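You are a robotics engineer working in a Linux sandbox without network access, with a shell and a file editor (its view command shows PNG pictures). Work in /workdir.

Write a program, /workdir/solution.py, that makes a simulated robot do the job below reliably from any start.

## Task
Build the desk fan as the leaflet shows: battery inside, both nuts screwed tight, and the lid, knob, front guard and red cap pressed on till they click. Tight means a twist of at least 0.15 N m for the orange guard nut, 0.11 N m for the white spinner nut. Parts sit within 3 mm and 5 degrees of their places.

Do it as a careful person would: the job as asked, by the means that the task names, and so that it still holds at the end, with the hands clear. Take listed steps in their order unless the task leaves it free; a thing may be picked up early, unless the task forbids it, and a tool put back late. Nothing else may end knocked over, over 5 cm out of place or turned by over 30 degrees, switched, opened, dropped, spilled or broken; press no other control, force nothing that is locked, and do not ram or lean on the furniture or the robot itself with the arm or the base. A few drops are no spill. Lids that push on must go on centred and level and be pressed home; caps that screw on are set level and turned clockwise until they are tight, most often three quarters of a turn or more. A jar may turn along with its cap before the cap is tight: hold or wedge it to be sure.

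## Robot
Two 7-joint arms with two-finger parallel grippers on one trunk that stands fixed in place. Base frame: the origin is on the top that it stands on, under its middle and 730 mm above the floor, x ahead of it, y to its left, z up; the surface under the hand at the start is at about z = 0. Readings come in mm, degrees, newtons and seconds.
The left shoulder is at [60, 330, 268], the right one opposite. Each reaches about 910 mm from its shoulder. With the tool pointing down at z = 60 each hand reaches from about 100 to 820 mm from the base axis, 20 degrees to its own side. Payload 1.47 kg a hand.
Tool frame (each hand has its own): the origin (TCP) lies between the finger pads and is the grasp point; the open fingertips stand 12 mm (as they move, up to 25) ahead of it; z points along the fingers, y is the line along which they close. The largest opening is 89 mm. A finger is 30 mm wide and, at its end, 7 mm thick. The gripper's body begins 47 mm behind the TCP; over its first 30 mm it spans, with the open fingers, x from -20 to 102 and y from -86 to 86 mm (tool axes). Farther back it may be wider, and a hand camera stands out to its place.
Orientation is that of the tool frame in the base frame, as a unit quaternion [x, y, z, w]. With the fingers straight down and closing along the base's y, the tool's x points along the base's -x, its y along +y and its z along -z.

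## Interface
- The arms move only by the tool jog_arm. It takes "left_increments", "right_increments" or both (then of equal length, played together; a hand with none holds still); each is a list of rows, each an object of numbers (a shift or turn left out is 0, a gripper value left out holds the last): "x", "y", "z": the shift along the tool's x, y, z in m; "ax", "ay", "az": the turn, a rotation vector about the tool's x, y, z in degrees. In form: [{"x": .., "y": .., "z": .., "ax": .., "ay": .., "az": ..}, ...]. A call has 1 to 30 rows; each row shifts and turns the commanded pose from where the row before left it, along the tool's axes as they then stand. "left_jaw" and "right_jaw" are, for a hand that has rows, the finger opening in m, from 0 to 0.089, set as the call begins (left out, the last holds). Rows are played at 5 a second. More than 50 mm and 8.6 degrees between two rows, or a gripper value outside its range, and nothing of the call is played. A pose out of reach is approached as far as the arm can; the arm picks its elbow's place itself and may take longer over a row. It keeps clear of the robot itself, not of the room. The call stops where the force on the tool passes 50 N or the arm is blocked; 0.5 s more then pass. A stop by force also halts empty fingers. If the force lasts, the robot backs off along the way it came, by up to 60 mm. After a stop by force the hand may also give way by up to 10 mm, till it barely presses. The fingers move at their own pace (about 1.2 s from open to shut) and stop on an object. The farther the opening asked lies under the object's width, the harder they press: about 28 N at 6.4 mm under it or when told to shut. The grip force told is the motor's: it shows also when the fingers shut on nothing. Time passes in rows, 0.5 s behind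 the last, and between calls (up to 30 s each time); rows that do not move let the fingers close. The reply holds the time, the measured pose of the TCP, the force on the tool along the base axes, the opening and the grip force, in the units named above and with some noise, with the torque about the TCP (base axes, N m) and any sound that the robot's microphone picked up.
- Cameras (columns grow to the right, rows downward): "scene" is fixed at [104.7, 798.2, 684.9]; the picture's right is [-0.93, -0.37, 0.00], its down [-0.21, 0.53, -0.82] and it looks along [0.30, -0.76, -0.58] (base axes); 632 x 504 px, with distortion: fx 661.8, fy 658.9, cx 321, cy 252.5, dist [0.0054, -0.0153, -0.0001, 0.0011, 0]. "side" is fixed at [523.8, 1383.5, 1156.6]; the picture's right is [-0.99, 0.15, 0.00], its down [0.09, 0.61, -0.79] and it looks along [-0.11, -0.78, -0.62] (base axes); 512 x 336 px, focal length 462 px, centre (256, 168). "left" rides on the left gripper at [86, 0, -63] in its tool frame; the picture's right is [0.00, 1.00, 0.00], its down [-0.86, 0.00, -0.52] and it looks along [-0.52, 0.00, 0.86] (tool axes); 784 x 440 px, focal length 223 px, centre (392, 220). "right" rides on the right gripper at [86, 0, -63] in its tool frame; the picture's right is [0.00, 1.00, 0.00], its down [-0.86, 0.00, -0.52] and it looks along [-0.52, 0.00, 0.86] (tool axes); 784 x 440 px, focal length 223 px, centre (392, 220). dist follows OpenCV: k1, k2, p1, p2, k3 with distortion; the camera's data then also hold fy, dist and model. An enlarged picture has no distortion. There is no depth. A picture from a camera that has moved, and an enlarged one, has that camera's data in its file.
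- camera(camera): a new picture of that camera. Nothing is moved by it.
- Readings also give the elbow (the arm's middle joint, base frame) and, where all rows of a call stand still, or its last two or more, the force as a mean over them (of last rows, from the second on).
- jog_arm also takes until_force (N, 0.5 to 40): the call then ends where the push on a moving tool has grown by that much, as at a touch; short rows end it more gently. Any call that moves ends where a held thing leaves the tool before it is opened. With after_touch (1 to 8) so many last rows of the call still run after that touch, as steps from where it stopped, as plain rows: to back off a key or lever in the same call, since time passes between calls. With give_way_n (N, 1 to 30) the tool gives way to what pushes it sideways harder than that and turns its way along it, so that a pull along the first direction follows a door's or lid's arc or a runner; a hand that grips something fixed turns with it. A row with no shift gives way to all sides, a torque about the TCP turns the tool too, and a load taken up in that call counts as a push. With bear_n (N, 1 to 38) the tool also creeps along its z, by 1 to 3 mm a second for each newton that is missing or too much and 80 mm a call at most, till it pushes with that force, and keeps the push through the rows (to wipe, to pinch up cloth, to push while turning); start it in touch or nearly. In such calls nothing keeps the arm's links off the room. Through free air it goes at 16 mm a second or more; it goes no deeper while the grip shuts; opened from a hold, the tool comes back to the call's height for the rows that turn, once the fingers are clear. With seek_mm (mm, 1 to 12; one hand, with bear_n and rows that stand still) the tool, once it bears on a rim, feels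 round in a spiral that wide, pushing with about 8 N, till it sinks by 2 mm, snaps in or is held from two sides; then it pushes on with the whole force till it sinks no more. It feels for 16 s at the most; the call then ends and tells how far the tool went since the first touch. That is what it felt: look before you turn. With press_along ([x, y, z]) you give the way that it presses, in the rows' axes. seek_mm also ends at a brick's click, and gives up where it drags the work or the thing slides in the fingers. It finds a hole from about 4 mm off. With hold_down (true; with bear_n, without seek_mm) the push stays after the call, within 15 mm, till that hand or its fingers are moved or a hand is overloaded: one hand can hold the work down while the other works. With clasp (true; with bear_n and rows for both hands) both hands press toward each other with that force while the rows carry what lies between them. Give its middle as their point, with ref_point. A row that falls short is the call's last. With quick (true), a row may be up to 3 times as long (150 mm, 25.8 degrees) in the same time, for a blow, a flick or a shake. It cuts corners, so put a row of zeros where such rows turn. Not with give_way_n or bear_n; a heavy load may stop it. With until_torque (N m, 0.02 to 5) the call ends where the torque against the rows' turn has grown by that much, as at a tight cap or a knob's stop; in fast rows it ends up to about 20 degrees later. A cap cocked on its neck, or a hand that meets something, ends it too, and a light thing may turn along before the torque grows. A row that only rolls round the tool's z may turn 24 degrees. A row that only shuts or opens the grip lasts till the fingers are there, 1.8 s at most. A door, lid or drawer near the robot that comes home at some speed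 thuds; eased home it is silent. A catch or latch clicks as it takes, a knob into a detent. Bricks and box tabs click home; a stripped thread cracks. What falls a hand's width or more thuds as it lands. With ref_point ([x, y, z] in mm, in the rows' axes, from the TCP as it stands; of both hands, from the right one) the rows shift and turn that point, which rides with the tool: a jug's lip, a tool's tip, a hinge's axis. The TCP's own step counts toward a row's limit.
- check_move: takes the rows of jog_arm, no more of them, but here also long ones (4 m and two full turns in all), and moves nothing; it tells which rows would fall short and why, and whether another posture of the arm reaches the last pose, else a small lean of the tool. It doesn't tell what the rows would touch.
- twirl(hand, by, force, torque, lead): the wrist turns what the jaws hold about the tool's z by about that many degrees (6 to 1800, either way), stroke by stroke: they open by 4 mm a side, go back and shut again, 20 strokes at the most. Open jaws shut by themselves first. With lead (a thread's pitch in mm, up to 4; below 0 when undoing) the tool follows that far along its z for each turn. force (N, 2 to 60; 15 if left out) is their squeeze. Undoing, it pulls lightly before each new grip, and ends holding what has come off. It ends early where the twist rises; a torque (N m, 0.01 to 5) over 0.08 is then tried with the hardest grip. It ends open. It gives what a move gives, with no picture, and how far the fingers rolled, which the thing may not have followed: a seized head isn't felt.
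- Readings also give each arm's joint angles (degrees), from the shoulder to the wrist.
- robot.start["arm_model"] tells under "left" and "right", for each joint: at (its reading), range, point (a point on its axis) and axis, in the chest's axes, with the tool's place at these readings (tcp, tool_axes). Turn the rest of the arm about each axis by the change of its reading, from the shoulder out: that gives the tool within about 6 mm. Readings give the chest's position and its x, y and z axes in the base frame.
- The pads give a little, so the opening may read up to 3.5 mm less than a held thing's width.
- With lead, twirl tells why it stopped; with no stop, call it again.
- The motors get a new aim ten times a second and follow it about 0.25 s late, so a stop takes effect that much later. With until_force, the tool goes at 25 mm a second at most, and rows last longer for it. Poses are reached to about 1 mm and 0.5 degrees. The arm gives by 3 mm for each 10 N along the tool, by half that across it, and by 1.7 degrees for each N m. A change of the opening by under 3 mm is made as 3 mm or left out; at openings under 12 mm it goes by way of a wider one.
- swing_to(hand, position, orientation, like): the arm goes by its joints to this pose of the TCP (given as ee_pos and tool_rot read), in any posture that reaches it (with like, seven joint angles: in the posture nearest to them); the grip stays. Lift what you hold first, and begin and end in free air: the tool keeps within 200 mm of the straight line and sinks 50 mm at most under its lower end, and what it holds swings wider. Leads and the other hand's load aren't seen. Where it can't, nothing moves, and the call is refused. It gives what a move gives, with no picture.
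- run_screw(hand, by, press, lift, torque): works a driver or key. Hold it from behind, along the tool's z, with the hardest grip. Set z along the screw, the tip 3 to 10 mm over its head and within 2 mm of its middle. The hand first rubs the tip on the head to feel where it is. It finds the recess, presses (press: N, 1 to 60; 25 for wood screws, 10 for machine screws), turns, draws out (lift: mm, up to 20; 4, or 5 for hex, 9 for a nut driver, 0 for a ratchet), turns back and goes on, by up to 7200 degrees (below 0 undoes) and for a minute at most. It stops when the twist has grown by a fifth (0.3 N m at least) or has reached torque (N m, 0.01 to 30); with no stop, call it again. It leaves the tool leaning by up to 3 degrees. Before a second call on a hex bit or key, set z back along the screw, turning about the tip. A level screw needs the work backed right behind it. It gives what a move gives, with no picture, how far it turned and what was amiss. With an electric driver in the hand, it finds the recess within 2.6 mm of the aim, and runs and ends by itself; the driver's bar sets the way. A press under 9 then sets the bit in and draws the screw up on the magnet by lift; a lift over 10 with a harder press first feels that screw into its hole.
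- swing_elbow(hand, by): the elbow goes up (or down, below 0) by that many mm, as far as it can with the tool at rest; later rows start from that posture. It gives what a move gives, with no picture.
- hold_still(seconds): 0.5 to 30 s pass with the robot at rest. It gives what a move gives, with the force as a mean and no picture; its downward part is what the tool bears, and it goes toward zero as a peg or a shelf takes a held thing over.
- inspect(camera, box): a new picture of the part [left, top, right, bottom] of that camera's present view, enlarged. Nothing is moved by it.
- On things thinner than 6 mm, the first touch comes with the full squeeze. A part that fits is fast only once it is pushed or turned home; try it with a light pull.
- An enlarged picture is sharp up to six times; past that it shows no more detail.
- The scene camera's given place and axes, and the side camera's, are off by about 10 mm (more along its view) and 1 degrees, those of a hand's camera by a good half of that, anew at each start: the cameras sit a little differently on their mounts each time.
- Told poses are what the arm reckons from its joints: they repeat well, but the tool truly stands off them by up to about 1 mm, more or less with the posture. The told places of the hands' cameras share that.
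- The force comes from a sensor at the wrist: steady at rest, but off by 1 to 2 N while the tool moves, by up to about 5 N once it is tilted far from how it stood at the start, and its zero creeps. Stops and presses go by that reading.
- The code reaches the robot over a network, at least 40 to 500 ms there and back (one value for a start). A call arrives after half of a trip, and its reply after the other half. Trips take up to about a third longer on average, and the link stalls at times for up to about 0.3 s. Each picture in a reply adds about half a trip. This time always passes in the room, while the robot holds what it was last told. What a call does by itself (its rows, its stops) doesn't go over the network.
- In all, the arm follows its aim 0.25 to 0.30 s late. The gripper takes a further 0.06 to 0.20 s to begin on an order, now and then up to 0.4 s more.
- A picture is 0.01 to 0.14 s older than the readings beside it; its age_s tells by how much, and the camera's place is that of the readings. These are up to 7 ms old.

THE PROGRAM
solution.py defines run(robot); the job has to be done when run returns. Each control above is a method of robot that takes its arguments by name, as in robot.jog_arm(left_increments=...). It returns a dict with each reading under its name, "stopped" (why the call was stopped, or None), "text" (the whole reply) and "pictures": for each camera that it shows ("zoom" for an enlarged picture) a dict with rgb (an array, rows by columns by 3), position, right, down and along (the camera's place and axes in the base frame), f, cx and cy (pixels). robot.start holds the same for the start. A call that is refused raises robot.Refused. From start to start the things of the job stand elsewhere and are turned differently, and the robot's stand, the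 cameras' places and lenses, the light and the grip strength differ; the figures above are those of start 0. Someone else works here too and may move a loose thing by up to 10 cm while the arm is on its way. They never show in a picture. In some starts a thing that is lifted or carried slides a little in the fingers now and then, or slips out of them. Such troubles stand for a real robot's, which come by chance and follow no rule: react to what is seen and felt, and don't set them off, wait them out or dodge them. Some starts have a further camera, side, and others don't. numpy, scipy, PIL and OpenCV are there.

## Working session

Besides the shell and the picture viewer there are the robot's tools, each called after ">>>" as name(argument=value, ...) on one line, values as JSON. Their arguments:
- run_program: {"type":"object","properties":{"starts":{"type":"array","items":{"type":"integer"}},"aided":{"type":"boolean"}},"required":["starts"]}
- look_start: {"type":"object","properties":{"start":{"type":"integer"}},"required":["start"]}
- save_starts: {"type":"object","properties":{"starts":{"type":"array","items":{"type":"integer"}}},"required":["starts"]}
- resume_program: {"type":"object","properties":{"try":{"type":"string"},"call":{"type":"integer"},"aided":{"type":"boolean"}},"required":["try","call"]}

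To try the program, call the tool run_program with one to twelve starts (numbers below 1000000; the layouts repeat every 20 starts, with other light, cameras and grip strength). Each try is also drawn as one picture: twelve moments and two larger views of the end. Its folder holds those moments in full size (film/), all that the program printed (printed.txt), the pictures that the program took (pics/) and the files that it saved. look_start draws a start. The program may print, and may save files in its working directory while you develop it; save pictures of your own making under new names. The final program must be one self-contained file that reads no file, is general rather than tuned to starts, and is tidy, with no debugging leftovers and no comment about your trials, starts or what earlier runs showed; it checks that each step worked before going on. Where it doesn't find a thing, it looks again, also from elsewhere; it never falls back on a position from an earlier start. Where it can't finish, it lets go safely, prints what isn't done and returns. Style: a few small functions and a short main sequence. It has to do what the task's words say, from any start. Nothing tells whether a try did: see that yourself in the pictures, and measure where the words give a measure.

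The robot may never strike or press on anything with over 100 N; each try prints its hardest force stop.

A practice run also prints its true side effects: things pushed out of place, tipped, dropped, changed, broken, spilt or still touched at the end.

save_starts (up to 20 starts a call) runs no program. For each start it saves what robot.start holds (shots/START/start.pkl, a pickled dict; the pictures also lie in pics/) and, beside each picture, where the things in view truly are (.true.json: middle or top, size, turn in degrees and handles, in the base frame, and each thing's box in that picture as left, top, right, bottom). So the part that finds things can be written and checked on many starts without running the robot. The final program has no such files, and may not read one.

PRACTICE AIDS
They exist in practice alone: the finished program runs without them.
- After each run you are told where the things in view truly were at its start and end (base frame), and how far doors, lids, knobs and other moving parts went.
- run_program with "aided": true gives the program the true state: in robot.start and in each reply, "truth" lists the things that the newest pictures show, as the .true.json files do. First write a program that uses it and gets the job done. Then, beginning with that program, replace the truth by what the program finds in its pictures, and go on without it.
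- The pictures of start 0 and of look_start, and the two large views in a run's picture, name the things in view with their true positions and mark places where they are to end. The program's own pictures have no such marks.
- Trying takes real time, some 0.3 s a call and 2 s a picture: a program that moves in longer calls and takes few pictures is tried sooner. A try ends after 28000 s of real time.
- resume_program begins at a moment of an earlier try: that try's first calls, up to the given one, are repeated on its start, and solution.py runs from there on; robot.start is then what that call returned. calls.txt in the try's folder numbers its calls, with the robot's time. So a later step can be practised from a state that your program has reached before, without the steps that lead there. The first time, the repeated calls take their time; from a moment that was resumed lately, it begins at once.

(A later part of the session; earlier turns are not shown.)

```bash
cd /workdir; ls; ls src; wc -l src/*.py; cat build.sh; cat src/a_geom.py
```

```text
__pycache__
build.sh
col.py
dev.py
g1.py
g2.py
g3.py
g4.py
geo.py
lg.sh
lib0.py
mont.py
obs.pkl
pics
pk.py
prm_l0.json
prm_r0.json
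refit.py
refit2.py
rep2.py
replay.py
runs
shots
sm.sh
solution.py
solution_025.py
src
src_draft
src_v2
src_v3
start0
t1.py
t2.py
t3.py
t4.py
t5.py
t_vis.py
v
a_geom.py
b_parts.py
c_vision.py
d_hand.py
e_exp.py
e_exp2.py
e_work.py
f_drop.py
f_look.py
f_try.py
tmp.py
z_debug.py
   86 src/a_geom.py
   65 src/b_parts.py
  136 src/c_vision.py
  174 src/d_hand.py
   50 src/e_exp.py
   15 src/e_exp2.py
  353 src/e_work.py
   26 src/f_drop.py
   12 src/f_look.py
   17 src/f_try.py
  366 src/tmp.py
   84 src/z_debug.py
 1384 total
#!/bin/bash
# build.sh main [nodebug | state.pkl]
cd /workdir/src
cat a_geom.py b_parts.py c_vision.py d_hand.py $1 > ../solution.py
if [ "$2" != nodebug ]; then cat z_debug.py >> ../solution.py; fi
if [ -f "/workdir/$2" ]; then echo "_STATE = '$(base64 -w0 /workdir/$2)'" >> ../solution.py; fi
python3 -m py_compile ../solution.py; wc -l ../solution.py
from contextlib import suppress
from dataclasses import dataclass, replace

import cv2
import numpy as np
from scipy.optimize import least_squares
from scipy.spatial.transform import Rotation

TRAY_Z = 4.
inv = np.linalg.inv
norm = np.linalg.norm


# ---------------------------------------------------------------- geometry

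def frame(xyz=(0, 0, 0), yaw=0., tilt=(0, 0)):
    T = np.eye(4)
    turn = Rotation.from_rotvec([*tilt, 0], degrees=True) * Rotation.from_euler('z', yaw, degrees=True)
    T[:3] = np.c_[turn.as_matrix(), xyz]
    return T


def apply(T, points):
    return np.asarray(points, float) @ T[:3, :3].T + T[:3, 3]


def yaw_of(T):
    return np.degrees(np.arctan2(T[1, 0] - T[0, 1], T[0, 0] + T[1, 1]))


def tilt_of(T):
    return np.degrees(np.arccos(np.clip(T[2, 2], -1, 1)))


def upright(T):
    return frame(T[:3, 3], yaw_of(T))


def wrap(angle, period=360.):
    return (angle + period / 2) % period - period / 2


# An edge is a row of samples: place, tangent, the normals of the two faces that meet there, and the radius of its rounding.
# It shows where just one of them faces the camera: as the outline of a 'top' or an 'underside', as a mark seen from 'above'
# or 'below', or as the 'foot' of a wall.

def edge(xy, along, z, kind, rounding):
    along, up = np.c_[along, np.zeros(len(xy))], np.tile([0., 0., 1.], (len(xy), 1))
    out = np.cross(along, up)
    face, side = {'top': (up, out), 'underside': (-up, out), 'above': (up, 0), 'below': (-up, 0), 'foot': (out - .15 * up, 0)}[kind]
    place = np.c_[xy, z * up[:, 2]] - rounding * (out + face)
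    return np.stack(np.broadcast_arrays(place, along, face, side, rounding), 1)


def ring(r, z, kind='above', rounding=0., at=(0, 0), n=60):
    a = np.arange(n) * 2 * np.pi / n
    return edge(at + r * np.c_[np.cos(a), np.sin(a)], np.c_[-np.sin(a), np.cos(a)], z, kind, rounding)


def rect(x, y, z, kind='above', rounding=0., at=(0, 0), n=20, trim=.12):
    corners = np.array([[-x, -y], [x, -y], [x, y], [-x, y]]) / 2 + at
    runs = np.roll(corners, -1, 0) - corners
    xy = (corners[:, None] + np.linspace(trim, 1 - trim, n)[:, None] * runs[:, None]).reshape(-1, 2)
    return edge(xy, np.repeat(runs / norm(runs, axis=1, keepdims=True), n, 0), z, kind, rounding)


def flanks(r, low, high):
    """The two straight outlines of a cylinder: its axis, rounded by its radius."""
    return np.array([[(0, 0, z), (0, 0, way), (0, 0, 0), (0, 0, 0), (r, r, r)] for z in np.arange(low, high, 1.5) for way in (1, -1)])


def disc(r):
    return lambda x, y: np.hypot(x, y) < r


def band(inner, outer):
    return lambda x, y: abs(np.hypot(x, y) - (inner + outer) / 2) < (outer - inner) / 2


def slab(length, width, at=(0, 0)):
    return lambda x, y: (abs(x - at[0]) < length / 2) & (abs(y - at[1]) < width / 2)


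def vanes(x, y):
    r, a = np.hypot(x, y), np.radians(wrap(np.degrees(np.arctan2(y, x)), 120))
    return (r < 14) | (r * abs(np.sin(a)) < np.interp(r * np.cos(a), [12, 45, 62, 71, 72], [7, 22, 20, 9, -1]))
```

```bash
cd /workdir; cat src/b_parts.py src/c_vision.py
```

```text
# ---------------------------------------------------------------- the kit
# Lengths are in mm. Each part has its origin in the middle of its underside.

@dataclass(frozen=True, eq=False)
class Part:
    name: str
    colour: str
    shape: object       # its plan
    level: float        # the height at which the plan is seen
    radius: float
    height: float
    edges: list
    period: int = 0     # the turn after which it looks the same, 0 if it is round
    bulk: list = ()     # further outlines that the hand has to keep clear of
    width: float = 0    # what the fingers span,
    tips: float = 0     # how high their tips stand,
    offset: float = 0   # how far from the middle,
    turn: float = 0     # how they are turned,
    slack: float = 8    # and how far they may open at the seat
    seat: tuple = (0, 0, 0, 0)  # x, y, z and turn on the base
    onto: object = None  # what it is aimed at
    entry: float = 0    # how far over the seat it may first touch,
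    rest: float = 0     # how far over it it lies before it is pressed or screwed home,
    lowest: float = -3  # and how low the hand goes in feeling for it
    clicks: bool = False
    torque: float = 0


BAY, PIN, SHAFT = (-61.6, 21.9), (-61.4, -52.), (67.7, 0.)
BODY = [rect(215.3, 156.1, 33.4, 'top', 1, n=40), rect(215, 155.9, 3.6, 'foot', n=40),
        ring(32.2, 105.6, 'top', 1.8, SHAFT), ring(7, 128, at=SHAFT, n=20)]

BASE = Part('base', 'pale', lambda x, y: slab(215, 156)(x, y) & ~slab(62, 68, BAY)(x, y), 33, 133, 162,
            BODY + [rect(66.1, 72, 31.3, 'underside', at=BAY)], period=360,
            bulk=[rect(215, 156, 33.4, n=40, trim=0), ring(3, 162, at=SHAFT, n=4)])
SHUT_BASE = replace(BASE, shape=slab(215, 156),
                    edges=BODY + [rect(73.9, 79.3, 38.2, 'top', 1.4, BAY), rect(73.9, 79.3, 34.4, 'underside', 1.4, BAY)])
BATTERY = Part('battery', 'green', slab(70, 37), 14, 40, 19,
               [rect(70.3, 37.2, 19, 'top', 4.6), rect(70.3, 37.2, 0, 'underside', 4.6)], period=180, bulk=[rect(70, 37, 19, trim=0)],
               width=37, tips=12, slack=4, seat=(*BAY, 9.5, 90), onto=BASE, entry=25, rest=2.5, lowest=2.5)
SUNK_BATTERY = replace(BATTERY, edges=BATTERY.edges[:1])
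ENDWISE_BATTERY = replace(BATTERY, width=70, tips=8, turn=90, slack=8)
LID = Part('lid', 'pale', slab(80, 74), 8, 55, 19,
           [rect(79.3, 73.9, 8.7, 'top', 1.4), rect(79.3, 73.9, 4.9, 'underside', 1.4), rect(33.4, 11.8, 19, 'top', 1.8, n=8)], period=180,
           bulk=[rect(79, 74, 8.7, trim=0)], width=12, tips=10.5, seat=(*BAY, 29.5, 90), onto=BASE, entry=5, rest=3, clicks=True)
KNOB = Part('knob', 'yellow', disc(14), 12, 14, 17, [ring(13.55, 17.4, 'top', 2.7), ring(13.55, 0, 'underside')],
            width=27, tips=5, seat=(*PIN, 34.5, 0), onto=SHUT_BASE, entry=11, rest=2, clicks=True)
REAR_GUARD = Part('rear guard', 'pale', band(80, 87), 38, 87, 40,
                  [ring(86.2, 40, n=120), ring(82.2, 40, n=120), ring(32, 3), ring(14.3, 3)],
                  width=4, tips=31, offset=84, seat=(*SHAFT, 105.4, 0), onto=SHUT_BASE, entry=19)
GUARD_RIM = replace(REAR_GUARD, edges=REAR_GUARD.edges[:2])
GUARD_NUT = Part('guard nut', 'orange', band(14, 22), 12, 22, 14, [ring(22, 14.2), ring(14.2, 14.2), ring(22, .3, 'underside')],
                 width=44, tips=4, seat=(*SHAFT, 108.2, 0), onto=REAR_GUARD, entry=16, rest=6, torque=.22)
BLADE = Part('blade', 'blue', vanes, 11, 72, 22, [ring(14, 22), ring(3.3, 22, n=24), ring(14, 0, 'underside', n=24)], period=120,
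             bulk=[ring(70, 18), ring(45, 20)], width=28, tips=15.5, seat=(*SHAFT, 128, -90), onto=GUARD_NUT, entry=34)
SPINNER = Part('spinner nut', 'pale', disc(12), 17, 13, 21, [ring(13.1, 18.5, 'top', 2.7), ring(13.1, .5, 'underside')],
               width=26, tips=4, seat=(*SHAFT, 150, 0), onto=BLADE, entry=12, rest=6, torque=.16)
FRONT_GUARD = Part('front guard', 'blue', band(82, 90), 10, 90, 57,
                   [ring(22, 57), ring(8.45, 57, n=30), ring(90, 12, n=120), ring(82.4, 12, n=120)], bulk=[ring(80, 40), ring(52, 52)],
                   width=44, tips=47.5, seat=(*SHAFT, 138, 0), onto=GUARD_RIM, entry=8, rest=2, clicks=True)
CAP = Part('red cap', 'red', disc(19), 13, 19, 18, [ring(19, 16.6, 'top', 2.1), ring(19.1, 7.1, 'underside')],
           width=38, tips=9, seat=(*SHAFT, 188, 0), onto=FRONT_GUARD, entry=7, rest=2, clicks=True)
PARTS = [BATTERY, LID, KNOB, REAR_GUARD, GUARD_NUT, BLADE, SPINNER, FRONT_GUARD, CAP]


# ---------------------------------------------------------------- seeing

HUES = {'red': (2, 11, .5), 'orange': (21, 7, .5), 'yellow': (47, 8, .6), 'green': (137, 30, .33), 'blue': (216, 14, .35)}


class View:
    """A picture together with the pose of the camera that took it."""

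    def __init__(self, picture, camera):
        self.camera, self.f = camera, picture['f']
        self.centre = np.array([picture['cx'], picture['cy']]) - .5
        self.rgb = cv2.GaussianBlur(picture['rgb'].astype(np.float32), (0, 0), 1.)
        self.size = np.array(self.rgb.shape[1::-1])
        self.hidden = np.zeros(self.rgb.shape[:2], np.uint8)

    def project(self, points, nudge=np.eye(4)):
        """Pixels of the points, and how many pixels a millimetre spans there."""
        q = apply(inv(self.camera @ nudge), points)
        scale = self.f / np.maximum(q[..., 2], 1)
        return q[..., :2] * scale[..., None] + self.centre, scale

    def hide(self, points):
        """Edges are not looked for where a thing with these corners stands."""
        cv2.fillConvexPoly(self.hidden, cv2.convexHull(np.clip(self.project(points)[0], -9999, 9999).astype(np.int32)), 1)

    def sample(self, uv):
        return cv2.remap(self.rgb, uv.astype(np.float32), None, cv2.INTER_LINEAR)


def hsv(rgb):
    return cv2.split(cv2.cvtColor(rgb / 255, cv2.COLOR_RGB2HSV))


def tint(rgb, colour):
    """The saturation of those pixels that have a colour's hue."""
    (hue, saturation, value), (middle, spread, _) = hsv(rgb), HUES[colour]
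    return saturation * (abs(wrap(hue - middle)) < spread) * (value > .1)


def colour_map(rgb, colour):
    """How well each pixel fits a colour, from 0 to 1; 'pale' is any grey brighter than the tray."""
    if colour in HUES:
        return (tint(rgb, colour) > HUES[colour][2]).astype(np.float32)
    _, saturation, value = hsv(rgb)
    grey = (saturation < .3) & (value > .06)
    tray = np.percentile(value[grey], 15) if grey.any() else 1
    return (grey * np.clip((value / tray - 1.4) / .6, 0, 1)).astype(np.float32)


def spot(view, part, middle, half, z=TRAY_Z, count=3):
    """Rough poses of a part that stands at height z, found by its shape in a top view; the best first."""
    step, margin = (3., 30.) if part.radius > 100 else (2., 12.)
    k = int((part.radius + margin) / step)
    xs, ys = (m + np.arange(-int(h / step) - k, int(h / step) + k + 1) * step for m, h in zip(middle, np.broadcast_to(half, 2)))
    x, y = np.meshgrid(xs, ys)
    seen = colour_map(view.sample(view.project(np.dstack([x, y, x * 0 + z + part.level]))[0]), part.colour)
    grid = np.dstack([*np.meshgrid(*[np.arange(-k, k + 1) * step] * 2), np.zeros((2 * k + 1,) * 2)])
    yaws, scores = np.arange(0, part.period or 1, 4), []
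    for yaw in yaws:
        inside = part.shape(*apply(frame(yaw=-yaw), grid).transpose(2, 0, 1)[:2])
        away = cv2.distanceTransform((~inside).astype(np.uint8), cv2.DIST_L2, 3) * step
        around = (away > 2) & (away < margin)
        scores.append(cv2.filter2D(seen, -1, inside / inside.sum() - around / around.sum())[k:-k, k:-k])
    best, turn, x, y = np.max(scores, 0), np.argmax(scores, 0), x[k:-k, k:-k], y[k:-k, k:-k]
    found = []
    while len(found) < count and best.max() > .35:
        i = np.unravel_index(best.argmax(), best.shape)
        found.append(frame([x[i], y[i], z], yaws[turn[i]]))
        best[np.hypot(x - x[i], y - y[i]) < part.radius] = 0
    return found


def trace(view, part, pose, reach, nudge):
    """Search across each visible edge sample for the picture's edge: samples, pixels, normals, found."""
    points, tangents, faces, sides, rounding = np.concatenate(part.edges).transpose(1, 0, 2)
    to_camera = (inv(pose) @ view.camera @ nudge)[:3, 3] - points
    tangents = np.where((np.cross(tangents, to_camera) * sides).sum(1, keepdims=True) < 0, -tangents, tangents)
    bulge = np.cross(tangents, to_camera)
    points = points + rounding * bulge / norm(bulge, axis=1, keepdims=True)
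    uv, scale = view.project(apply(pose, points), nudge)
    shown = ((to_camera * faces).sum(1) >= 0) != ((to_camera * sides).sum(1) > 0)
    shown &= (abs(uv - view.size / 2) < view.size / 2 - 5).all(1)
    shown[shown] = view.hidden[tuple(uv[shown].astype(int).T[::-1])] == 0
    points, uv = points[shown], uv[shown]
    if len(points) < 8:
        return points[:0], uv[:0], uv[:0], np.zeros(0, bool)
    along = view.project(apply(pose, points + .1 * tangents[shown]), nudge)[0] - uv
    along /= norm(along, axis=1, keepdims=True)
    across = along[:, ::-1] * [1, -1]
    span = np.clip(reach * np.median(scale[shown]), 2.5, 100)
    s = np.arange(-np.ceil(span) - 4, np.ceil(span) + 4.1, .5)
    profile = sum(view.sample((uv + k * along)[:, None] + s[:, None] * across[:, None]) for k in (-3, -1.5, 0, 1.5, 3)) / 5
    slope, s = norm(profile[:, 8:-6] - profile[:, 6:-8], axis=2), s[8:-8]
    before, here, after = slope[:, :-2], slope[:, 1:-1], slope[:, 2:]
    merit = (here >= before) * (here >= after) * (here > 2.5) * np.sqrt(here) * np.exp(-(s / span) ** 2)
    if part.colour in HUES:
        own = tint(profile, part.colour)
        fading, outline = own[:, 16:] - own[:, :-16], (sides + rounding)[shown].any(1, keepdims=True)
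        merit *= np.where(outline, np.maximum(fading - .05, 0), .25 + abs(fading))
    at = np.arange(len(uv)), merit.argmax(1)
    offset = s[at[1]] + .25 * (before - after)[at] / np.minimum((before + after - 2 * here)[at], -1e-6)
    return points, uv + offset[:, None] * across, across, merit[at] > 0


def fit(views, part, pose, slack, reach=4., axes=None, camera_slack=(0,) * 6):
    """Adjust a pose, and if asked the camera's mount, till the part's edges lie on those in the pictures.

    The slacks tell how far x, y, z (mm) and the turns about them (degrees) may be off, in the part's or the given axes.
    Returns the pose, the share of the edges that matched, and the mount's correction.
    """
    slack = np.r_[slack[:5], part.period and slack[5], camera_slack].astype(float)
    free, change, axes = slack > 0, np.zeros(12), pose if axes is None else axes
    within = inv(axes) @ pose

    def poses(x):
        change[free] = x
        return axes @ frame(change[:3], change[5], change[3:5]) @ within, frame(change[6:9], change[11], change[9:11])

    def misses(x):
        moved, nudge = poses(x)
        out = []
        for view, (points, target, across, found) in zip(views, traces):
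            uv, scale = view.project(apply(moved, points[found]), nudge)
            out.append(((uv - target[found]) * across[found]).sum(1) / scale)
        return np.concatenate(out)

    x = change[free]
    for span in np.geomspace(reach, .7, 3 + int(np.sqrt(3 * reach))):
        moved, nudge = poses(x)
        traces = [trace(view, part, moved, span, nudge) for view in views]
        soft = max(span / 4, .2)
        x = least_squares(lambda x: np.r_[misses(x), x / slack[free] * soft], x, loss='cauchy', f_scale=soft, max_nfev=8).x
    matched = (abs(misses(x)) < .5).sum() / max(sum(len(t[0]) for t in traces), 30)
    return poses(x)[0], matched, poses(x)[1]
```

```bash
cd /workdir; cat src/d_hand.py; cat src/z_debug.py
```

```text
# ---------------------------------------------------------------- moving

FINGERS_DOWN = np.diag([-1., 1., -1., 1.])
SHOULDER = np.array([60., 330.])
TRAVEL_Z = 270.
STILL = [{'z': 0.}]


class Setback(Exception):
    """A step went wrong; it may be tried again."""


def tool(xyz, yaw):
    """Fingers down; at yaw 0 they close along y and the camera is on the robot's side."""
    return frame(xyz, yaw) @ FINGERS_DOWN


def raised(pose, by):
    return frame((0, 0, by)) @ pose


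def backed(pose, by):
    return pose @ frame((0, 0, -by))


def fingertip(opening):
    """How far the fingertips stand ahead of the TCP: they swing on 55 mm links."""
    return np.sqrt(55 ** 2 - (opening / 2 - 9) ** 2) - 30


def clearance(pose, opening, points):
    """How far the points stay from a hand that comes to a pose along its z."""
    tips, half = fingertip(opening), opening / 2
    # Fingertips, fingers, links, body, the box on its back, and the camera: x from, x to, half width, z of the front.
    boxes = np.array([(-16, 16, half + 7, tips), (-16, 16, half + 14, tips - 8), (-14, 14, half + 25, -12),
                      (-8, 8, 58 + opening / 3, -30), (-38, 38, 52, -44), (-56, 0, 17, -76), (0, 110, 15, -60)])
    x, y, z = apply(inv(pose), points).T[:, :, None]
    outside = np.array([np.maximum(boxes[:, 0] - x, x - boxes[:, 1]), abs(y) - boxes[:, 2], 4 * (z - boxes[:, 3])])
    return (norm(np.maximum(outside, 0), axis=0) + np.minimum(outside.max(0), 0)).min()


def camera_of(picture):
    return np.r_[np.c_[picture['right'], picture['down'], picture['along'], picture['position']], [[0, 0, 0, 1]]]


class Hand:
    def __init__(self, robot, side):
        self.robot, self.side, self.sign = robot, side, 1 if side == 'left' else -1
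        self.shoulder, self.clicks = SHOULDER * (1, self.sign), 0
        self.read(robot.start)
        self.lens = robot.start['pictures'][side]
        self.mount = self.told_mount = inv(self.pose) @ camera_of(self.lens)

    def call(self, control, **arguments):
        try:
            reply = getattr(self.robot, control)(**arguments)
        except self.robot.Refused as why:
            raise Setback(f'{control} was refused: {why}')
        self.clicks += 'snap' in reply['text'].partition('heard:')[2]
        return reply

    def read(self, reply):
        self.pose = frame(reply[self.side + '_ee_pos'])
        self.pose[:3, :3] = Rotation.from_quat(reply[self.side + '_tool_rot']).as_matrix()
        self.width = reply[self.side + '_grip_width']
        self.force = np.array(reply[self.side + '_wrist_force'])
        self.joints = reply[self.side + '_joint angles']
        return reply

    @property
    def xyz(self):
        return self.pose[:3, 3].copy()

    def heading(self, pose):
        return np.degrees(np.arctan2(*(pose[:2, 3] - self.shoulder)[::-1]))

    def wrist(self, pose):
        """How far the wrist is turned from the middle of its range, which ends with the camera facing the shoulder."""
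        return wrap(yaw_of(pose @ FINGERS_DOWN) - self.heading(pose) - 180)

    def strain(self, pose):
        """How awkward a pose is: the wrist near the end of its range, the arm folded tight, the tool leaning."""
        wrist, reach = abs(self.wrist(pose)), norm(backed(pose, 247)[:2, 3] - self.shoulder)
        return max(wrist - 110, 0) / 2 + wrist / 100 + max(215 - reach, 0) / 2 + tilt_of(pose @ FINGERS_DOWN) / 3

    def jog(self, rows, jaw=None, **options):
        if jaw is not None:
            options[self.side + '_jaw'] = float(np.clip(jaw, 0, 89)) / 1000
        return self.read(self.call('jog_arm', **{self.side + '_increments': rows}, **options))

    def move(self, goal, step=45., jaw=None, settle=2, **options):
        """Go straight to a pose, turning the way round that the wrist allows. True if a touch ended it."""
        joint = self.sign * self.joints[6]
        wrist = joint + wrap(self.wrist(self.pose) - joint)
        turn = self.wrist(goal) - wrist + self.heading(goal) - self.heading(self.pose)
        lean = Rotation.from_matrix((frame(yaw=-turn) @ goal @ inv(self.pose))[:3, :3]).as_rotvec(degrees=True)
        shift = goal[:3, 3] - self.xyz
        n = int(np.ceil(max(norm(shift) / step, (abs(turn) + norm(lean)) / 8.3, 1)))
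        share = np.cumsum(np.r_[0, .4, np.ones(n - 1), .4, .2]) / n
        start = Rotation.from_matrix(self.pose[:3, :3])
        path = [Rotation.from_euler('z', turn * s, degrees=True) * Rotation.from_rotvec(lean * s, degrees=True) * start for s in share]
        steps = [(*a.inv().apply(shift * s / 1000), *(a.inv() * b).as_rotvec(degrees=True))
                 for a, b, s in zip(path, path[1:], np.diff(share))]
        rows = [dict(zip(('x', 'y', 'z', 'ax', 'ay', 'az'), map(float, s))) for s in steps] + STILL * settle
        for first in range(0, len(rows), 30):
            stopped = self.jog(rows[first:first + 30], jaw, **options)['stopped']
            if stopped and 'as much as was asked' in stopped:
                return True
            if stopped:
                raise Setback(stopped)
        if norm(goal[:3, 3] - self.xyz) > 15 and settle:
            raise Setback('the hand fell short of its goal')

    def feel(self, goal):
        """Go slowly, and stop at a touch."""
        return self.move(goal, step=3, until_force=4.5)

    def align(self, goal, point=(0, 0, 0)):
        """The joints move in small jerks: try again till a point that rides with the tool stands right."""
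        for _ in range(5):
            if self.move(goal, step=5, until_force=6) or norm((apply(self.pose, point) - apply(goal, point))[:2]) < .35:
                break

    def rise(self):
        if self.xyz[2] < TRAVEL_Z - 5:
            self.move(backed(self.pose, TRAVEL_Z - self.xyz[2]), settle=0)

    def travel(self, goal, jaw=None):
        """Go up, across and down."""
        self.rise()
        if goal[2, 3] < TRAVEL_Z - 5:
            self.move(backed(goal, TRAVEL_Z - goal[2, 3]), jaw=jaw, settle=0)
        self.move(goal, jaw=jaw)

    def park(self):
        self.travel(tool((320, 420 * self.sign, 290), -90 * self.sign))

    def grip(self, opening):
        self.jog(STILL * 8, opening)

    def holds(self, part):
        return -3.5 < self.width - part.width < 2.5

    def press(self):
        """Push on in small steps till something clicks, then take the steps back."""
        clicks, unloaded = self.clicks, self.force[2]
        for steps in range(1, 25):
            if self.jog([{'z': .0005}] * 3 + STILL * 2)['stopped']:
                return
            if self.clicks > clicks or self.force[2] - unloaded > 46:
                break
        self.jog([{'z': -.0005 * steps}] * 3 + STILL * 2)

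    def look(self, part=None, pose=None, margin=10.):
        """A picture of the hand's camera, enlarged round a part if one is given."""
        size = np.array(self.lens['rgb'].shape[1::-1])
        box = np.r_[0, 0, size]
        if part:
            q = apply(inv(self.pose @ self.mount) @ pose, np.concatenate(part.edges)[:, 0])
            scale = self.lens['f'] / np.maximum(q[:, 2:], 1)
            uv = q[:, :2] * scale + [self.lens['cx'], self.lens['cy']]
            low, high = np.clip((uv - margin * scale).min(0), 0, size), np.clip((uv + margin * scale).max(0), 0, size)
            half = max(((high - low) / size).max(), 1 / 6) * size / 2
            middle = np.clip((low + high) / 2, half, size - half)
            box = np.r_[middle - half, middle + half]
        picture = self.call('inspect', camera=self.side, box=[int(round(b)) for b in box])['pictures']['zoom']
        self.pose[:3, :3] = (camera_of(picture) @ inv(self.told_mount))[:3, :3]
        view = View(picture, self.pose @ self.mount)
        for side in (1, -1):
            view.hide(apply(self.pose, [(x, side * (self.width / 2 + y), z) for x in (-16, 16) for y in (-1, 13)
                                        for z in (-40, fingertip(self.width) + 1)]))
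        return view


# ================================================================ DEBUG (not in the final build)
import pickle, time as _time
np.set_printoptions(precision=2, suppress=True, linewidth=220)
_LOG = open('log.txt', 'w')
_N = {'call': 0, 'pic': 0, 'clock': 0}
def log(*a):
    print(f"[{_N['call']:3d} {_N['clock']:5.0f}s]", *a, file=_LOG, flush=True)
def ps(T):
    r = Rotation.from_matrix((T @ inv(frame(yaw=yaw_of(T))))[:3, :3]).as_rotvec(degrees=True)
    return f"{T[:3, 3]} yaw {yaw_of(T):.1f} tilt {r[:2]}"
class _Robot:
    def __init__(s, r): s._r = r; s.start = r.start; s.Refused = r.Refused
    def __getattr__(s, name):
        f = getattr(s._r, name)
        def call(**k):
            _N['call'] += 1
            try: rep = f(**k)
            except s._r.Refused as e:
                log('REFUSED', name, e); raise
            if 'clock' in rep:
                _N['clock'] = rep['clock']
                side = k.get('hand') or ('left' if 'left_increments' in k else 'right')
                std = ('clock', 'left_', 'right_', 'chest', 'left joints', 'right joints')
                extra = [l for l in rep['text'].split('\n') if not l.startswith(std) and l != rep['stopped']]
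                opts = {a: (round(b, 4) if isinstance(b, float) else b) for a, b in k.items() if 'increments' not in a}
                T = np.eye(4); T[:3, :3] = Rotation.from_quat(rep[side + '_tool_rot']).as_matrix()
                log(name[:5], side[0], opts or '', '->', rep[side + '_ee_pos'], f"y{yaw_of(T @ FINGERS_DOWN):.1f} t{tilt_of(T @ FINGERS_DOWN):.1f} j {[round(rep[side + '_joint angles'][i]) for i in (1, 3, 6)]} el {[round(e) for e in rep[side + '_elbow']]}", 'w', rep[side + '_grip_width'], rep[side + '_grip_force'],
                    'F', rep[side + '_wrist_force'], 'M', rep[side + '_torque'], (rep['stopped'] or '').replace('the force on the tool changed by as much as was asked', 'TOUCH').split('; the commanded')[0], extra or '')
            if rep.get('truth'): _N['truth'] = rep['truth']
            return rep
        return call
_NOTES = []
def note(v, part, guess, pose, fits):
    im = np.ascontiguousarray(v.rgb[:, :, ::-1].astype(np.uint8))
    pts, target, across, found = trace(v, part, pose, .7, np.eye(4))
    if len(pts):
        uv, sc = v.project(apply(pose, pts))
        ok = found & (abs(((uv - target) * across).sum(1) / sc) < .5)
        for (u, w), o in zip(uv, ok): cv2.circle(im, (int(u * 8), int(w * 8)), 12, (0, 255, 0) if o else (255, 0, 255), -1, cv2.LINE_AA, 3)
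    name = part.name
    cv2.imwrite(f"c{_N['call']:03d}_{name.replace(' ', '')}.jpg", im, [cv2.IMWRITE_JPEG_QUALITY, 80])
    key = {'red cap': 'red centre', 'base': 'fan base', 'battery': 'battery pack', 'lid': 'battery lid'}.get(name, name)
    tr = [(t['centre'], t['yaw'], t['tilt']) for t in _N.get('truth', []) if key in t['name']]
    qs = ' '.join(f"{'*' * (f[0] is pose)}{f[1]:.2f}"for f in fits)
    log("   fit", name, ps(pose), 'q', qs, 'moved', pose[:3, 3] - guess[:3, 3], *(['T', *tr[0]] if tr else []))
    _NOTES.append(dict(call=_N['call'], part=name, shut=part is SHUT_BASE, guess=guess, pose=pose, fits=[f[:2] for f in fits], truth=tr[0] if tr else None))
    pickle.dump(_NOTES, open('notes.pkl', 'wb'))
_look = Hand.look
_CAMS = {}
def _look2(self, *a, **k):
    v = _look(self, *a, **k)
    _CAMS[_N['call']] = (self.side, v.camera, self.pose.copy(), self.width)
    pickle.dump(_CAMS, open('cams.pkl', 'wb'))
    return v
Hand.look = _look2
_run = run
def run(robot):
    t = _time.time()
    try: _run(_Robot(robot))
    finally: log('END real', round(_time.time() - t))

def checkpoint(b):
    st = dict(base=b.base, places=b.places, homes=b.homes, fitted=[p.name for p in b.fitted],
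              active=b.hands.index(b.hand), held=b.held,
              hands=[(h.told_mount, h.mount, {k: (v if k != 'rgb' else v.shape) for k, v in h.lens.items() if k in ('rgb', 'f', 'cx', 'cy')}) for h in b.hands], call=_N['call'])
    pickle.dump(st, open(f"state_{_N['call']}.pkl", 'wb'))
    log('CHECKPOINT', _N['call'])
_STATE = None
def resume(robot):
    if not _STATE: return None
    import base64
    st = pickle.loads(base64.b64decode(_STATE))
    _N['call'] = st['call']
    b = Bench.__new__(Bench); b.hands = []
    rep = robot._r.hold_still(seconds=.5); _N['call'] += 1
    for side, (told, mount, lens) in zip(('left', 'right'), st['hands']):
        h = Hand.__new__(Hand); h.robot, h.side, h.sign, h.clicks = robot, side, 1 if side == 'left' else -1, 0
        h.shoulder = SHOULDER * (1, h.sign); h.read(rep); h.told_mount, h.mount, h.lens = told, mount, dict(lens, rgb=np.zeros(lens['rgb'], np.uint8)); b.hands.append(h)
    b.base, b.hand, b.held = st['base'], b.hands[st['active']], st.get('held')
    b.places, b.homes = st['places'], st['homes']
    b.fitted = [p for p in PARTS if p.name in st.get('fitted', [])]
    return b
```

```bash
cd /workdir; cat src/e_work.py
```

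```text
# ---------------------------------------------------------------- the work

# The ways in which a part may have moved, the likelier first: as it lies, and in the tool's axes as it is held.
LYING = FLAT, LEVEL, FREE = [(6, 6, 0, 0, 0, 6), (6, 6, 6, 0, 0, 6), (6, 6, 6, 8, 8, 6)]
HELD = [(0, 3, 0, 0, 0, 3), (0, 3, 6, 0, 0, 3), LEVEL, FREE]
LOOKOUTS = [(0, 0, 0), (0, 200, 0), (15, 200, 180), (15, 0, 180), (0, -120, 0), (15, -120, 180)]


class Unfinished(Exception):
    """The job cannot go on."""


def around(radius, n):
    return [frame((radius * np.cos(a), radius * np.sin(a), 0)) for a in np.arange(n) * 4 * np.pi / n]


def best_fit(view, part, guesses, slack, reach=4.):
    return max((fit([view], part, guess, slack, reach)[:2] for guess in guesses), key=lambda found: found[1], default=(None, 0))


def glimpse_base(view, middle, half):
    """The base as a camera sees it whose place is only roughly known."""
    guesses = [guess for z in (-12, TRAY_Z, 20) for guess in spot(view, BASE, middle, half, z, count=1)]
    pose, matched = best_fit(view, BASE, guesses, (5, 5, 15, 0, 0, 3), 8)
    return pose if matched > .4 else None


class Bench:
    """The two hands, and what is known of the fan and its parts."""

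    def __init__(self, robot):
        self.hands = [Hand(robot, 'left'), Hand(robot, 'right')]
        self.hand, self.held = self.hands[1], None
        self.base, self.places, self.homes, self.fitted = frame((330, 0, TRAY_Z)), {}, {}, []

    def use(self, hand):
        if hand is not self.hand:
            self.hand.park()
        self.hand = hand

    def seat(self, part):
        return self.base @ frame(part.seat[:3], part.seat[3])

    def seated(self, part, above):
        pose = self.places[part.name]
        error = (pose - self.seat(part))[:3, 3]
        log('seat', error, tilt_of(pose))
        return norm(error[:2]) < 4 and -4 < error[2] + part.radius * np.radians(tilt_of(pose)) < above + 3

    # Finding things

    def lookouts(self):
        for x, y, yaw in LOOKOUTS:
            self.hand.travel(tool(self.base[:3, 3] + (x, y * self.hand.sign, 285), yaw))
            yield self.hand.look()

    def calibrate(self, base):
        """See the base from all sides, from far and near, to learn how the camera truly sits on the hand."""
        hand, views, rough = self.hand, [], []
        for x, y, z, yaw in ((-15, 70, 270, 0), (-15, -70, 270, 0), (-60, 0, 160, 90), (15, -70, 270, 180), (15, 70, 270, 180), (-60, 0, 160, 270)):
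            hand.travel(tool((base[0, 3] + x, base[1, 3] + y * hand.sign, z), yaw * hand.sign))
            views.append(hand.look(BASE, base, 35))
            if z == TRAVEL_Z:
                rough.append((glimpse_base(views[-1], base[:2, 3], 45), views[-1].camera[:3, :3]))
                if rough[-1][0] is None:
                    return False
        base = np.mean([seen for seen, _ in rough], 0)
        base = frame([*base[:2, 3], TRAY_Z], yaw_of(base))
        shift = frame(np.mean([(base - seen)[:3, 3] @ axes for seen, axes in rough], 0))
        for view in views:
            view.camera = view.camera @ shift
        base, matched, nudge = fit(views, BASE, base, FLAT, camera_slack=(5, 5, 5, 1, 1, 1))
        log('calibrated', ps(base), matched, ps(shift @ nudge))
        if matched > .6:
            self.base, hand.mount = base, hand.mount @ shift @ nudge
        return matched > .6

    def survey(self):
        for hand in self.hands:
            self.use(hand)
            glimpses = (glimpse_base(view, (350, 0), (130, 400)) for view in self.lookouts())
            if not any(self.calibrate(base) for base in glimpses if base is not None):
                raise Unfinished('the base was not found')
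        for part in PARTS:
            self.homes[part.name] = self.find(part)

    def measure(self, part, guess, held=False):
        """A part's pose, by the least change to the guess that explains a new picture."""
        if part is BATTERY and norm((guess - self.seat(part))[:3, 3]) < 12:
            part = SUNK_BATTERY
        view, fits = self.hand.look(part, guess), []
        for reach in (4, 10):
            fits += [(rank, *fit([view], part, guess, slack, reach, self.hand.pose if held else None))
                     for rank, slack in enumerate(HELD if held else LYING)]
            fits = [found for found in fits if found[1][2, 3] > TRAY_Z - 5]
            best = max((found[2] for found in fits), default=0)
            if best > .8:
                break
        _, pose, matched, _ = min(fits, key=lambda found: (found[2] < best - .15, found[0], -found[2]), default=(0, guess, 0, 0))
        note(view, part, guess, pose, [f[1:] for f in fits])
        if best < .65:
            raise Setback(f'the {part.name} is not where it was expected')
        self.places[part.name] = pose
        return pose

    def confirm(self, part, guess):
        """Tell a part's height by a second picture from further aside."""
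        first = self.hand.look(part, guess)
        self.hand.move(frame((0, np.copysign(60, guess[1, 3] - self.hand.xyz[1]), 0)) @ self.hand.pose)
        pose, matched, _ = fit([first, self.hand.look(part, guess, 25)], part, guess, FREE, 10)
        log('confirm', ps(pose), matched)
        if matched < .65:
            raise Setback(f'this is not the {part.name}')
        return pose

    def find(self, part):
        """Look for a part on the tray, and then on top of the fan."""
        for view in self.lookouts():
            for z in (TRAY_Z, 40, 105, 150, 190):
                for guess in spot(view, part, self.base[:2, 3], (200, 480) if z < 50 else 170, z):
                    with suppress(Setback):
                        pose = self.measure(part, guess)
                        if pose[2, 3] > TRAY_Z + 4:
                            self.places[part.name] = pose = self.confirm(part, pose)
                        return pose
        raise Unfinished(f'the {part.name} was not found')

    def sight(self, anchor):
        """Correct the fan's place by one of its parts."""
        seat = self.seat(anchor)
        view = self.hand.look(anchor, seat, 18)
        pose, matched = best_fit(view, anchor, [shift @ seat for shift in around(0, 1) + around(7, 7)], FLAT)
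        note(view, anchor, seat, pose, [(pose, matched, 0)])
        if matched < .45:
            for guess in spot(self.hand.look(), anchor, seat[:2, 3], 130, seat[2, 3], count=1):
                pose, matched = best_fit(self.hand.look(anchor, guess), anchor, [guess, guess @ frame(yaw=180)], FLAT)
                log('resight', ps(pose), matched)
        if matched < .45:
            raise Setback(f'the {anchor.name} is not where it was expected')
        self.base = pose if anchor.name == 'base' else frame((pose - seat)[:3, 3]) @ self.base

    # Picking up and putting down

    def obstacles(self, but):
        things = [(part, self.seat(part) if part is BASE or part in self.fitted else self.places[part.name])
                  for part in [BASE] + PARTS if part.name != but.name]
        leaflet = apply(self.base, [(215, y, 100) for y in range(-500, 600, 10)])
        pillars = [ring(65, 200, at=hand.shoulder)[:, 0] for hand in self.hands]
        return np.concatenate([leaflet] + pillars + [apply(pose, np.concatenate([*part.edges, *part.bulk])[:, 0]) for part, pose in things])

    def merit(self, part, pose, obstacles):
        room = clearance(pose, part.width + 14, obstacles)
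        return 3 * min(room, 3) + min(room, 15) + min(room, 40) / 10 - self.hand.strain(pose)

    def best_grasp(self, part, leans=(0, -8, 8, -15, 15, -24, 24)):
        """The pose of the tool in the part's frame that leaves the most room, there and at the seat."""
        obstacles, place, grasps = self.obstacles(part), self.places[part.name], []
        for lean in leans:
            tips = part.tips + max(15 * np.sin(np.radians(abs(lean))) - 1.5, 0)
            for yaw in range(0, 360, part.period or 15):
                for side in {part.offset, -part.offset}:
                    grasp = frame(yaw=yaw + part.turn) @ tool((0, side, tips), 0) @ frame(tilt=(0, lean))
                    grasps.append(backed(grasp, fingertip(part.width)))
        seats = [self.seat(part) @ frame(yaw=yaw) for yaw in range(0, 360, part.period or 90)]
        return max(grasps, key=lambda grasp: self.merit(part, place @ grasp, obstacles)
                   + max(self.merit(part, seat @ grasp, obstacles) for seat in seats) / (2 if part.period else 5))

    def reach_for(self, part, grasp):
        """Bring the open fingers round a part, checking its place on the way."""
        hand, planned = self.hand, self.places[part.name]
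        place = self.measure(part, planned)
        if norm((place - planned)[:3, 3]) > 8:
            raise Setback(f'the {part.name} has moved')
        hand.align(backed(place @ grasp, part.height - part.tips + 8))
        if hand.feel(place @ grasp):
            raise Setback(f'the fingers met something beside the {part.name}')
        if norm((self.measure(part, place) - place)[:3, 3]) > 3:
            raise Setback(f'the {part.name} has moved')

    def pick(self, part):
        hand, grasp = self.hand, self.best_grasp(part)
        log('grasp', ps(self.places[part.name] @ grasp @ FINGERS_DOWN), 'room', clearance(self.places[part.name] @ grasp, part.width + 14, self.obstacles(part)))
        hand.travel(backed(self.places[part.name] @ grasp, 45), jaw=part.width + 14)
        self.reach_for(part, grasp)
        place = self.places[part.name]
        if place[2, 3] < TRAY_Z + 3:
            self.homes[part.name] = upright(place)
        hand.grip(part.width - 9)
        if not hand.holds(part):
            raise Setback(f'the fingers did not close on the {part.name}')
        if hand.move(backed(hand.pose, 30), step=5, until_force=4.5):
            hand.feel(place @ grasp)
            raise Setback(f'the {part.name} is caught')
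        self.held = inv(backed(hand.pose, -30)) @ place
        self.check_hold(part)

    def check_hold(self, part):
        if not self.hand.holds(part):
            raise Setback(f'the {part.name} slipped out of the fingers')
        pose = self.measure(part, self.hand.pose @ self.held, held=True)
        self.held = inv(self.hand.pose) @ pose

    def let_go(self, part):
        hand = self.hand
        if self.held is not None:
            self.places[part.name], self.held = hand.pose @ self.held, None
        hand.grip(max(hand.width, part.width + part.slack))
        if hand.xyz[2] < TRAVEL_Z - 25:
            hand.move(backed(hand.pose, 25), step=10, settle=0)
            hand.move(backed(hand.pose, 20), jaw=part.width + 14)

    def put_down(self, part):
        """Set what the hand may still hold on the part's place on the tray, and draw back."""
        if self.held is not None and self.hand.width > 2 and abs(self.hand.width - part.width) < 8:
            home = self.homes[part.name] @ inv(self.held)
            self.hand.travel(raised(home, 25))
            self.hand.feel(raised(home, -4))
            self.places[part.name], self.held = self.homes[part.name], None
        self.let_go(part)

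    def make_room(self):
        """If the fingers cannot get at the battery's sides, take it by its ends and set it aside."""
        obstacles, place = self.obstacles(BATTERY), self.places[BATTERY.name]
        grasp = self.best_grasp(BATTERY)
        room = lambda pose: clearance(pose @ grasp, BATTERY.width + 14, obstacles)
        if room(place) < 1 and not self.seated(BATTERY, 20):
            self.pick(ENDWISE_BATTERY)
            spots = [shift @ frame((*place[:2, 3], TRAY_Z), yaw_of(place)) for radius in (20, 35, 50) for shift in around(radius, 15)]
            self.homes[BATTERY.name] = max(spots, key=lambda pose: min(room(pose), 10, clearance(pose @ inv(self.held), 84, obstacles)))
            self.put_down(ENDWISE_BATTERY)

    # Fitting

    def set_on(self, part):
        """Lower the held part onto its seat; where it lands on a rim, lift it a little and try close by."""
        hand, obstacles = self.hand, self.obstacles(part)
        turn = max((frame(yaw=yaw) for yaw in range(0, 360, part.period or 15)),
                   key=lambda turn: self.merit(part, self.seat(part) @ turn @ inv(self.held), obstacles))
        goal = lambda above: raised(self.seat(part) @ turn @ inv(self.held), above)
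        hand.travel(goal(TRAVEL_Z - goal(0)[2, 3]))
        self.check_hold(part)
        self.sight(part.onto)
        hand.move(goal(part.entry + 12))
        self.check_hold(part)
        above = part.entry
        for shift in around(0, 1) + around(.9, 5) + around(1.9, 7):
            hand.align(shift @ goal(above + 3), self.held[:3, 3])
            hand.feel(shift @ goal(part.lowest))
            self.check_hold(part)
            if self.seated(part, part.rest):
                return
            pose = self.places[part.name]
            above = min(pose[2, 3] + part.radius * np.radians(tilt_of(pose)) - self.seat(part)[2, 3], part.entry + 2)
            hand.move(raised(hand.pose, above + 3 - (pose - self.seat(part))[2, 3]), step=5)
        raise Setback(f'the {part.name} did not go onto its seat')

    def press(self, part):
        """Press on the part's top with shut fingers."""
        hand = self.hand
        top = apply(self.places[part.name], (0, 0, part.height + fingertip(0)))
        obstacles = self.obstacles(part)
        top = max((tool(top, yaw) for yaw in range(0, 360, 15)), key=lambda pose: self.merit(part, pose, obstacles))
        hand.grip(0)
        (hand.move if norm((top - hand.pose)[:2, 3]) < 40 else hand.travel)(raised(top, 25))
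        hand.align(raised(top, 8))
        hand.feel(raised(top, -6))
        hand.press()
        hand.move(raised(top, 30), jaw=part.width + 14)

    def tighten(self, part):
        hand, grasp = self.hand, self.best_grasp(part, leans=[0])
        above = raised(self.places[part.name] @ grasp, 45)
        (hand.move if norm((above - hand.pose)[:2, 3]) < 40 else hand.travel)(above, jaw=part.width + 14)
        self.reach_for(part, grasp)
        for _ in range(4):
            stopped = hand.read(hand.call('twirl', hand=hand.side, by=1080, lead=1., torque=part.torque))['stopped']
            if stopped:
                break
        hand.move(raised(hand.pose, 45))
        self.measure(part, self.seat(part))
        if 'the torque asked for' not in (stopped or '') or not self.seated(part, 0):
            raise Setback(f'the {part.name} did not come tight')

    def place(self, part):
        if self.hand.sign * (self.places[part.name] - self.base)[1, 3] < -100:
            self.use(self.hands[self.hand is self.hands[0]])
        if part is BATTERY:
            self.make_room()
        self.pick(part)
        self.set_on(part)
        self.let_go(part)
        self.measure(part, upright(self.places[part.name]))
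        if not self.seated(part, part.rest):
            raise Setback(f'the {part.name} does not sit right')

    def build(self, part):
        heard = lambda: sum(hand.clicks for hand in self.hands)
        before = heard()
        clicked = lambda: part.clicks and heard() > before
        for attempt in range(6):
            try:
                if attempt:
                    self.recover(part)
                if not self.seated(part, part.rest):
                    self.place(part)
                if part.torque:
                    self.tighten(part)
                if part.clicks and not clicked():
                    self.press(part)
                if clicked() or not part.clicks:
                    return
            except Setback as why:
                log('SETBACK', why)
                if clicked():
                    self.held = None
                    return self.let_go(part)
                checkpoint(self)
        self.put_down(part)
        raise Unfinished(f'the {part.name} could not be fitted')

    def recover(self, part):
        """Free the hand, and find out anew where the part and its neighbours are."""
        self.put_down(part)
        for loose in PARTS[PARTS.index(part):]:
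            if norm((self.places[loose.name] - self.places[part.name])[:3, 3]) < loose.radius + 70:
                try:
                    self.measure(loose, self.places[loose.name])
                except Setback:
                    self.find(loose)
        if norm((self.places[part.name] - self.seat(part))[:2, 3]) < 20:
            self.hand.rise()
            self.sight(BASE if part in (BATTERY, LID) else SHUT_BASE)


def run(robot):
    bench = resume(robot)
    try:
        if not bench:
            bench = Bench(robot)
            bench.survey()
            checkpoint(bench)
        for part in PARTS:
            if part not in bench.fitted:
                log('=====', part.name)
                bench.build(part)
                bench.fitted.append(part)
                checkpoint(bench)
    except (Unfinished, Setback) as why:
        print(f'Not done: {", ".join(part.name for part in PARTS if part not in bench.fitted)}, because {why}.')
    with suppress(Setback):
        bench.hand.park()
```

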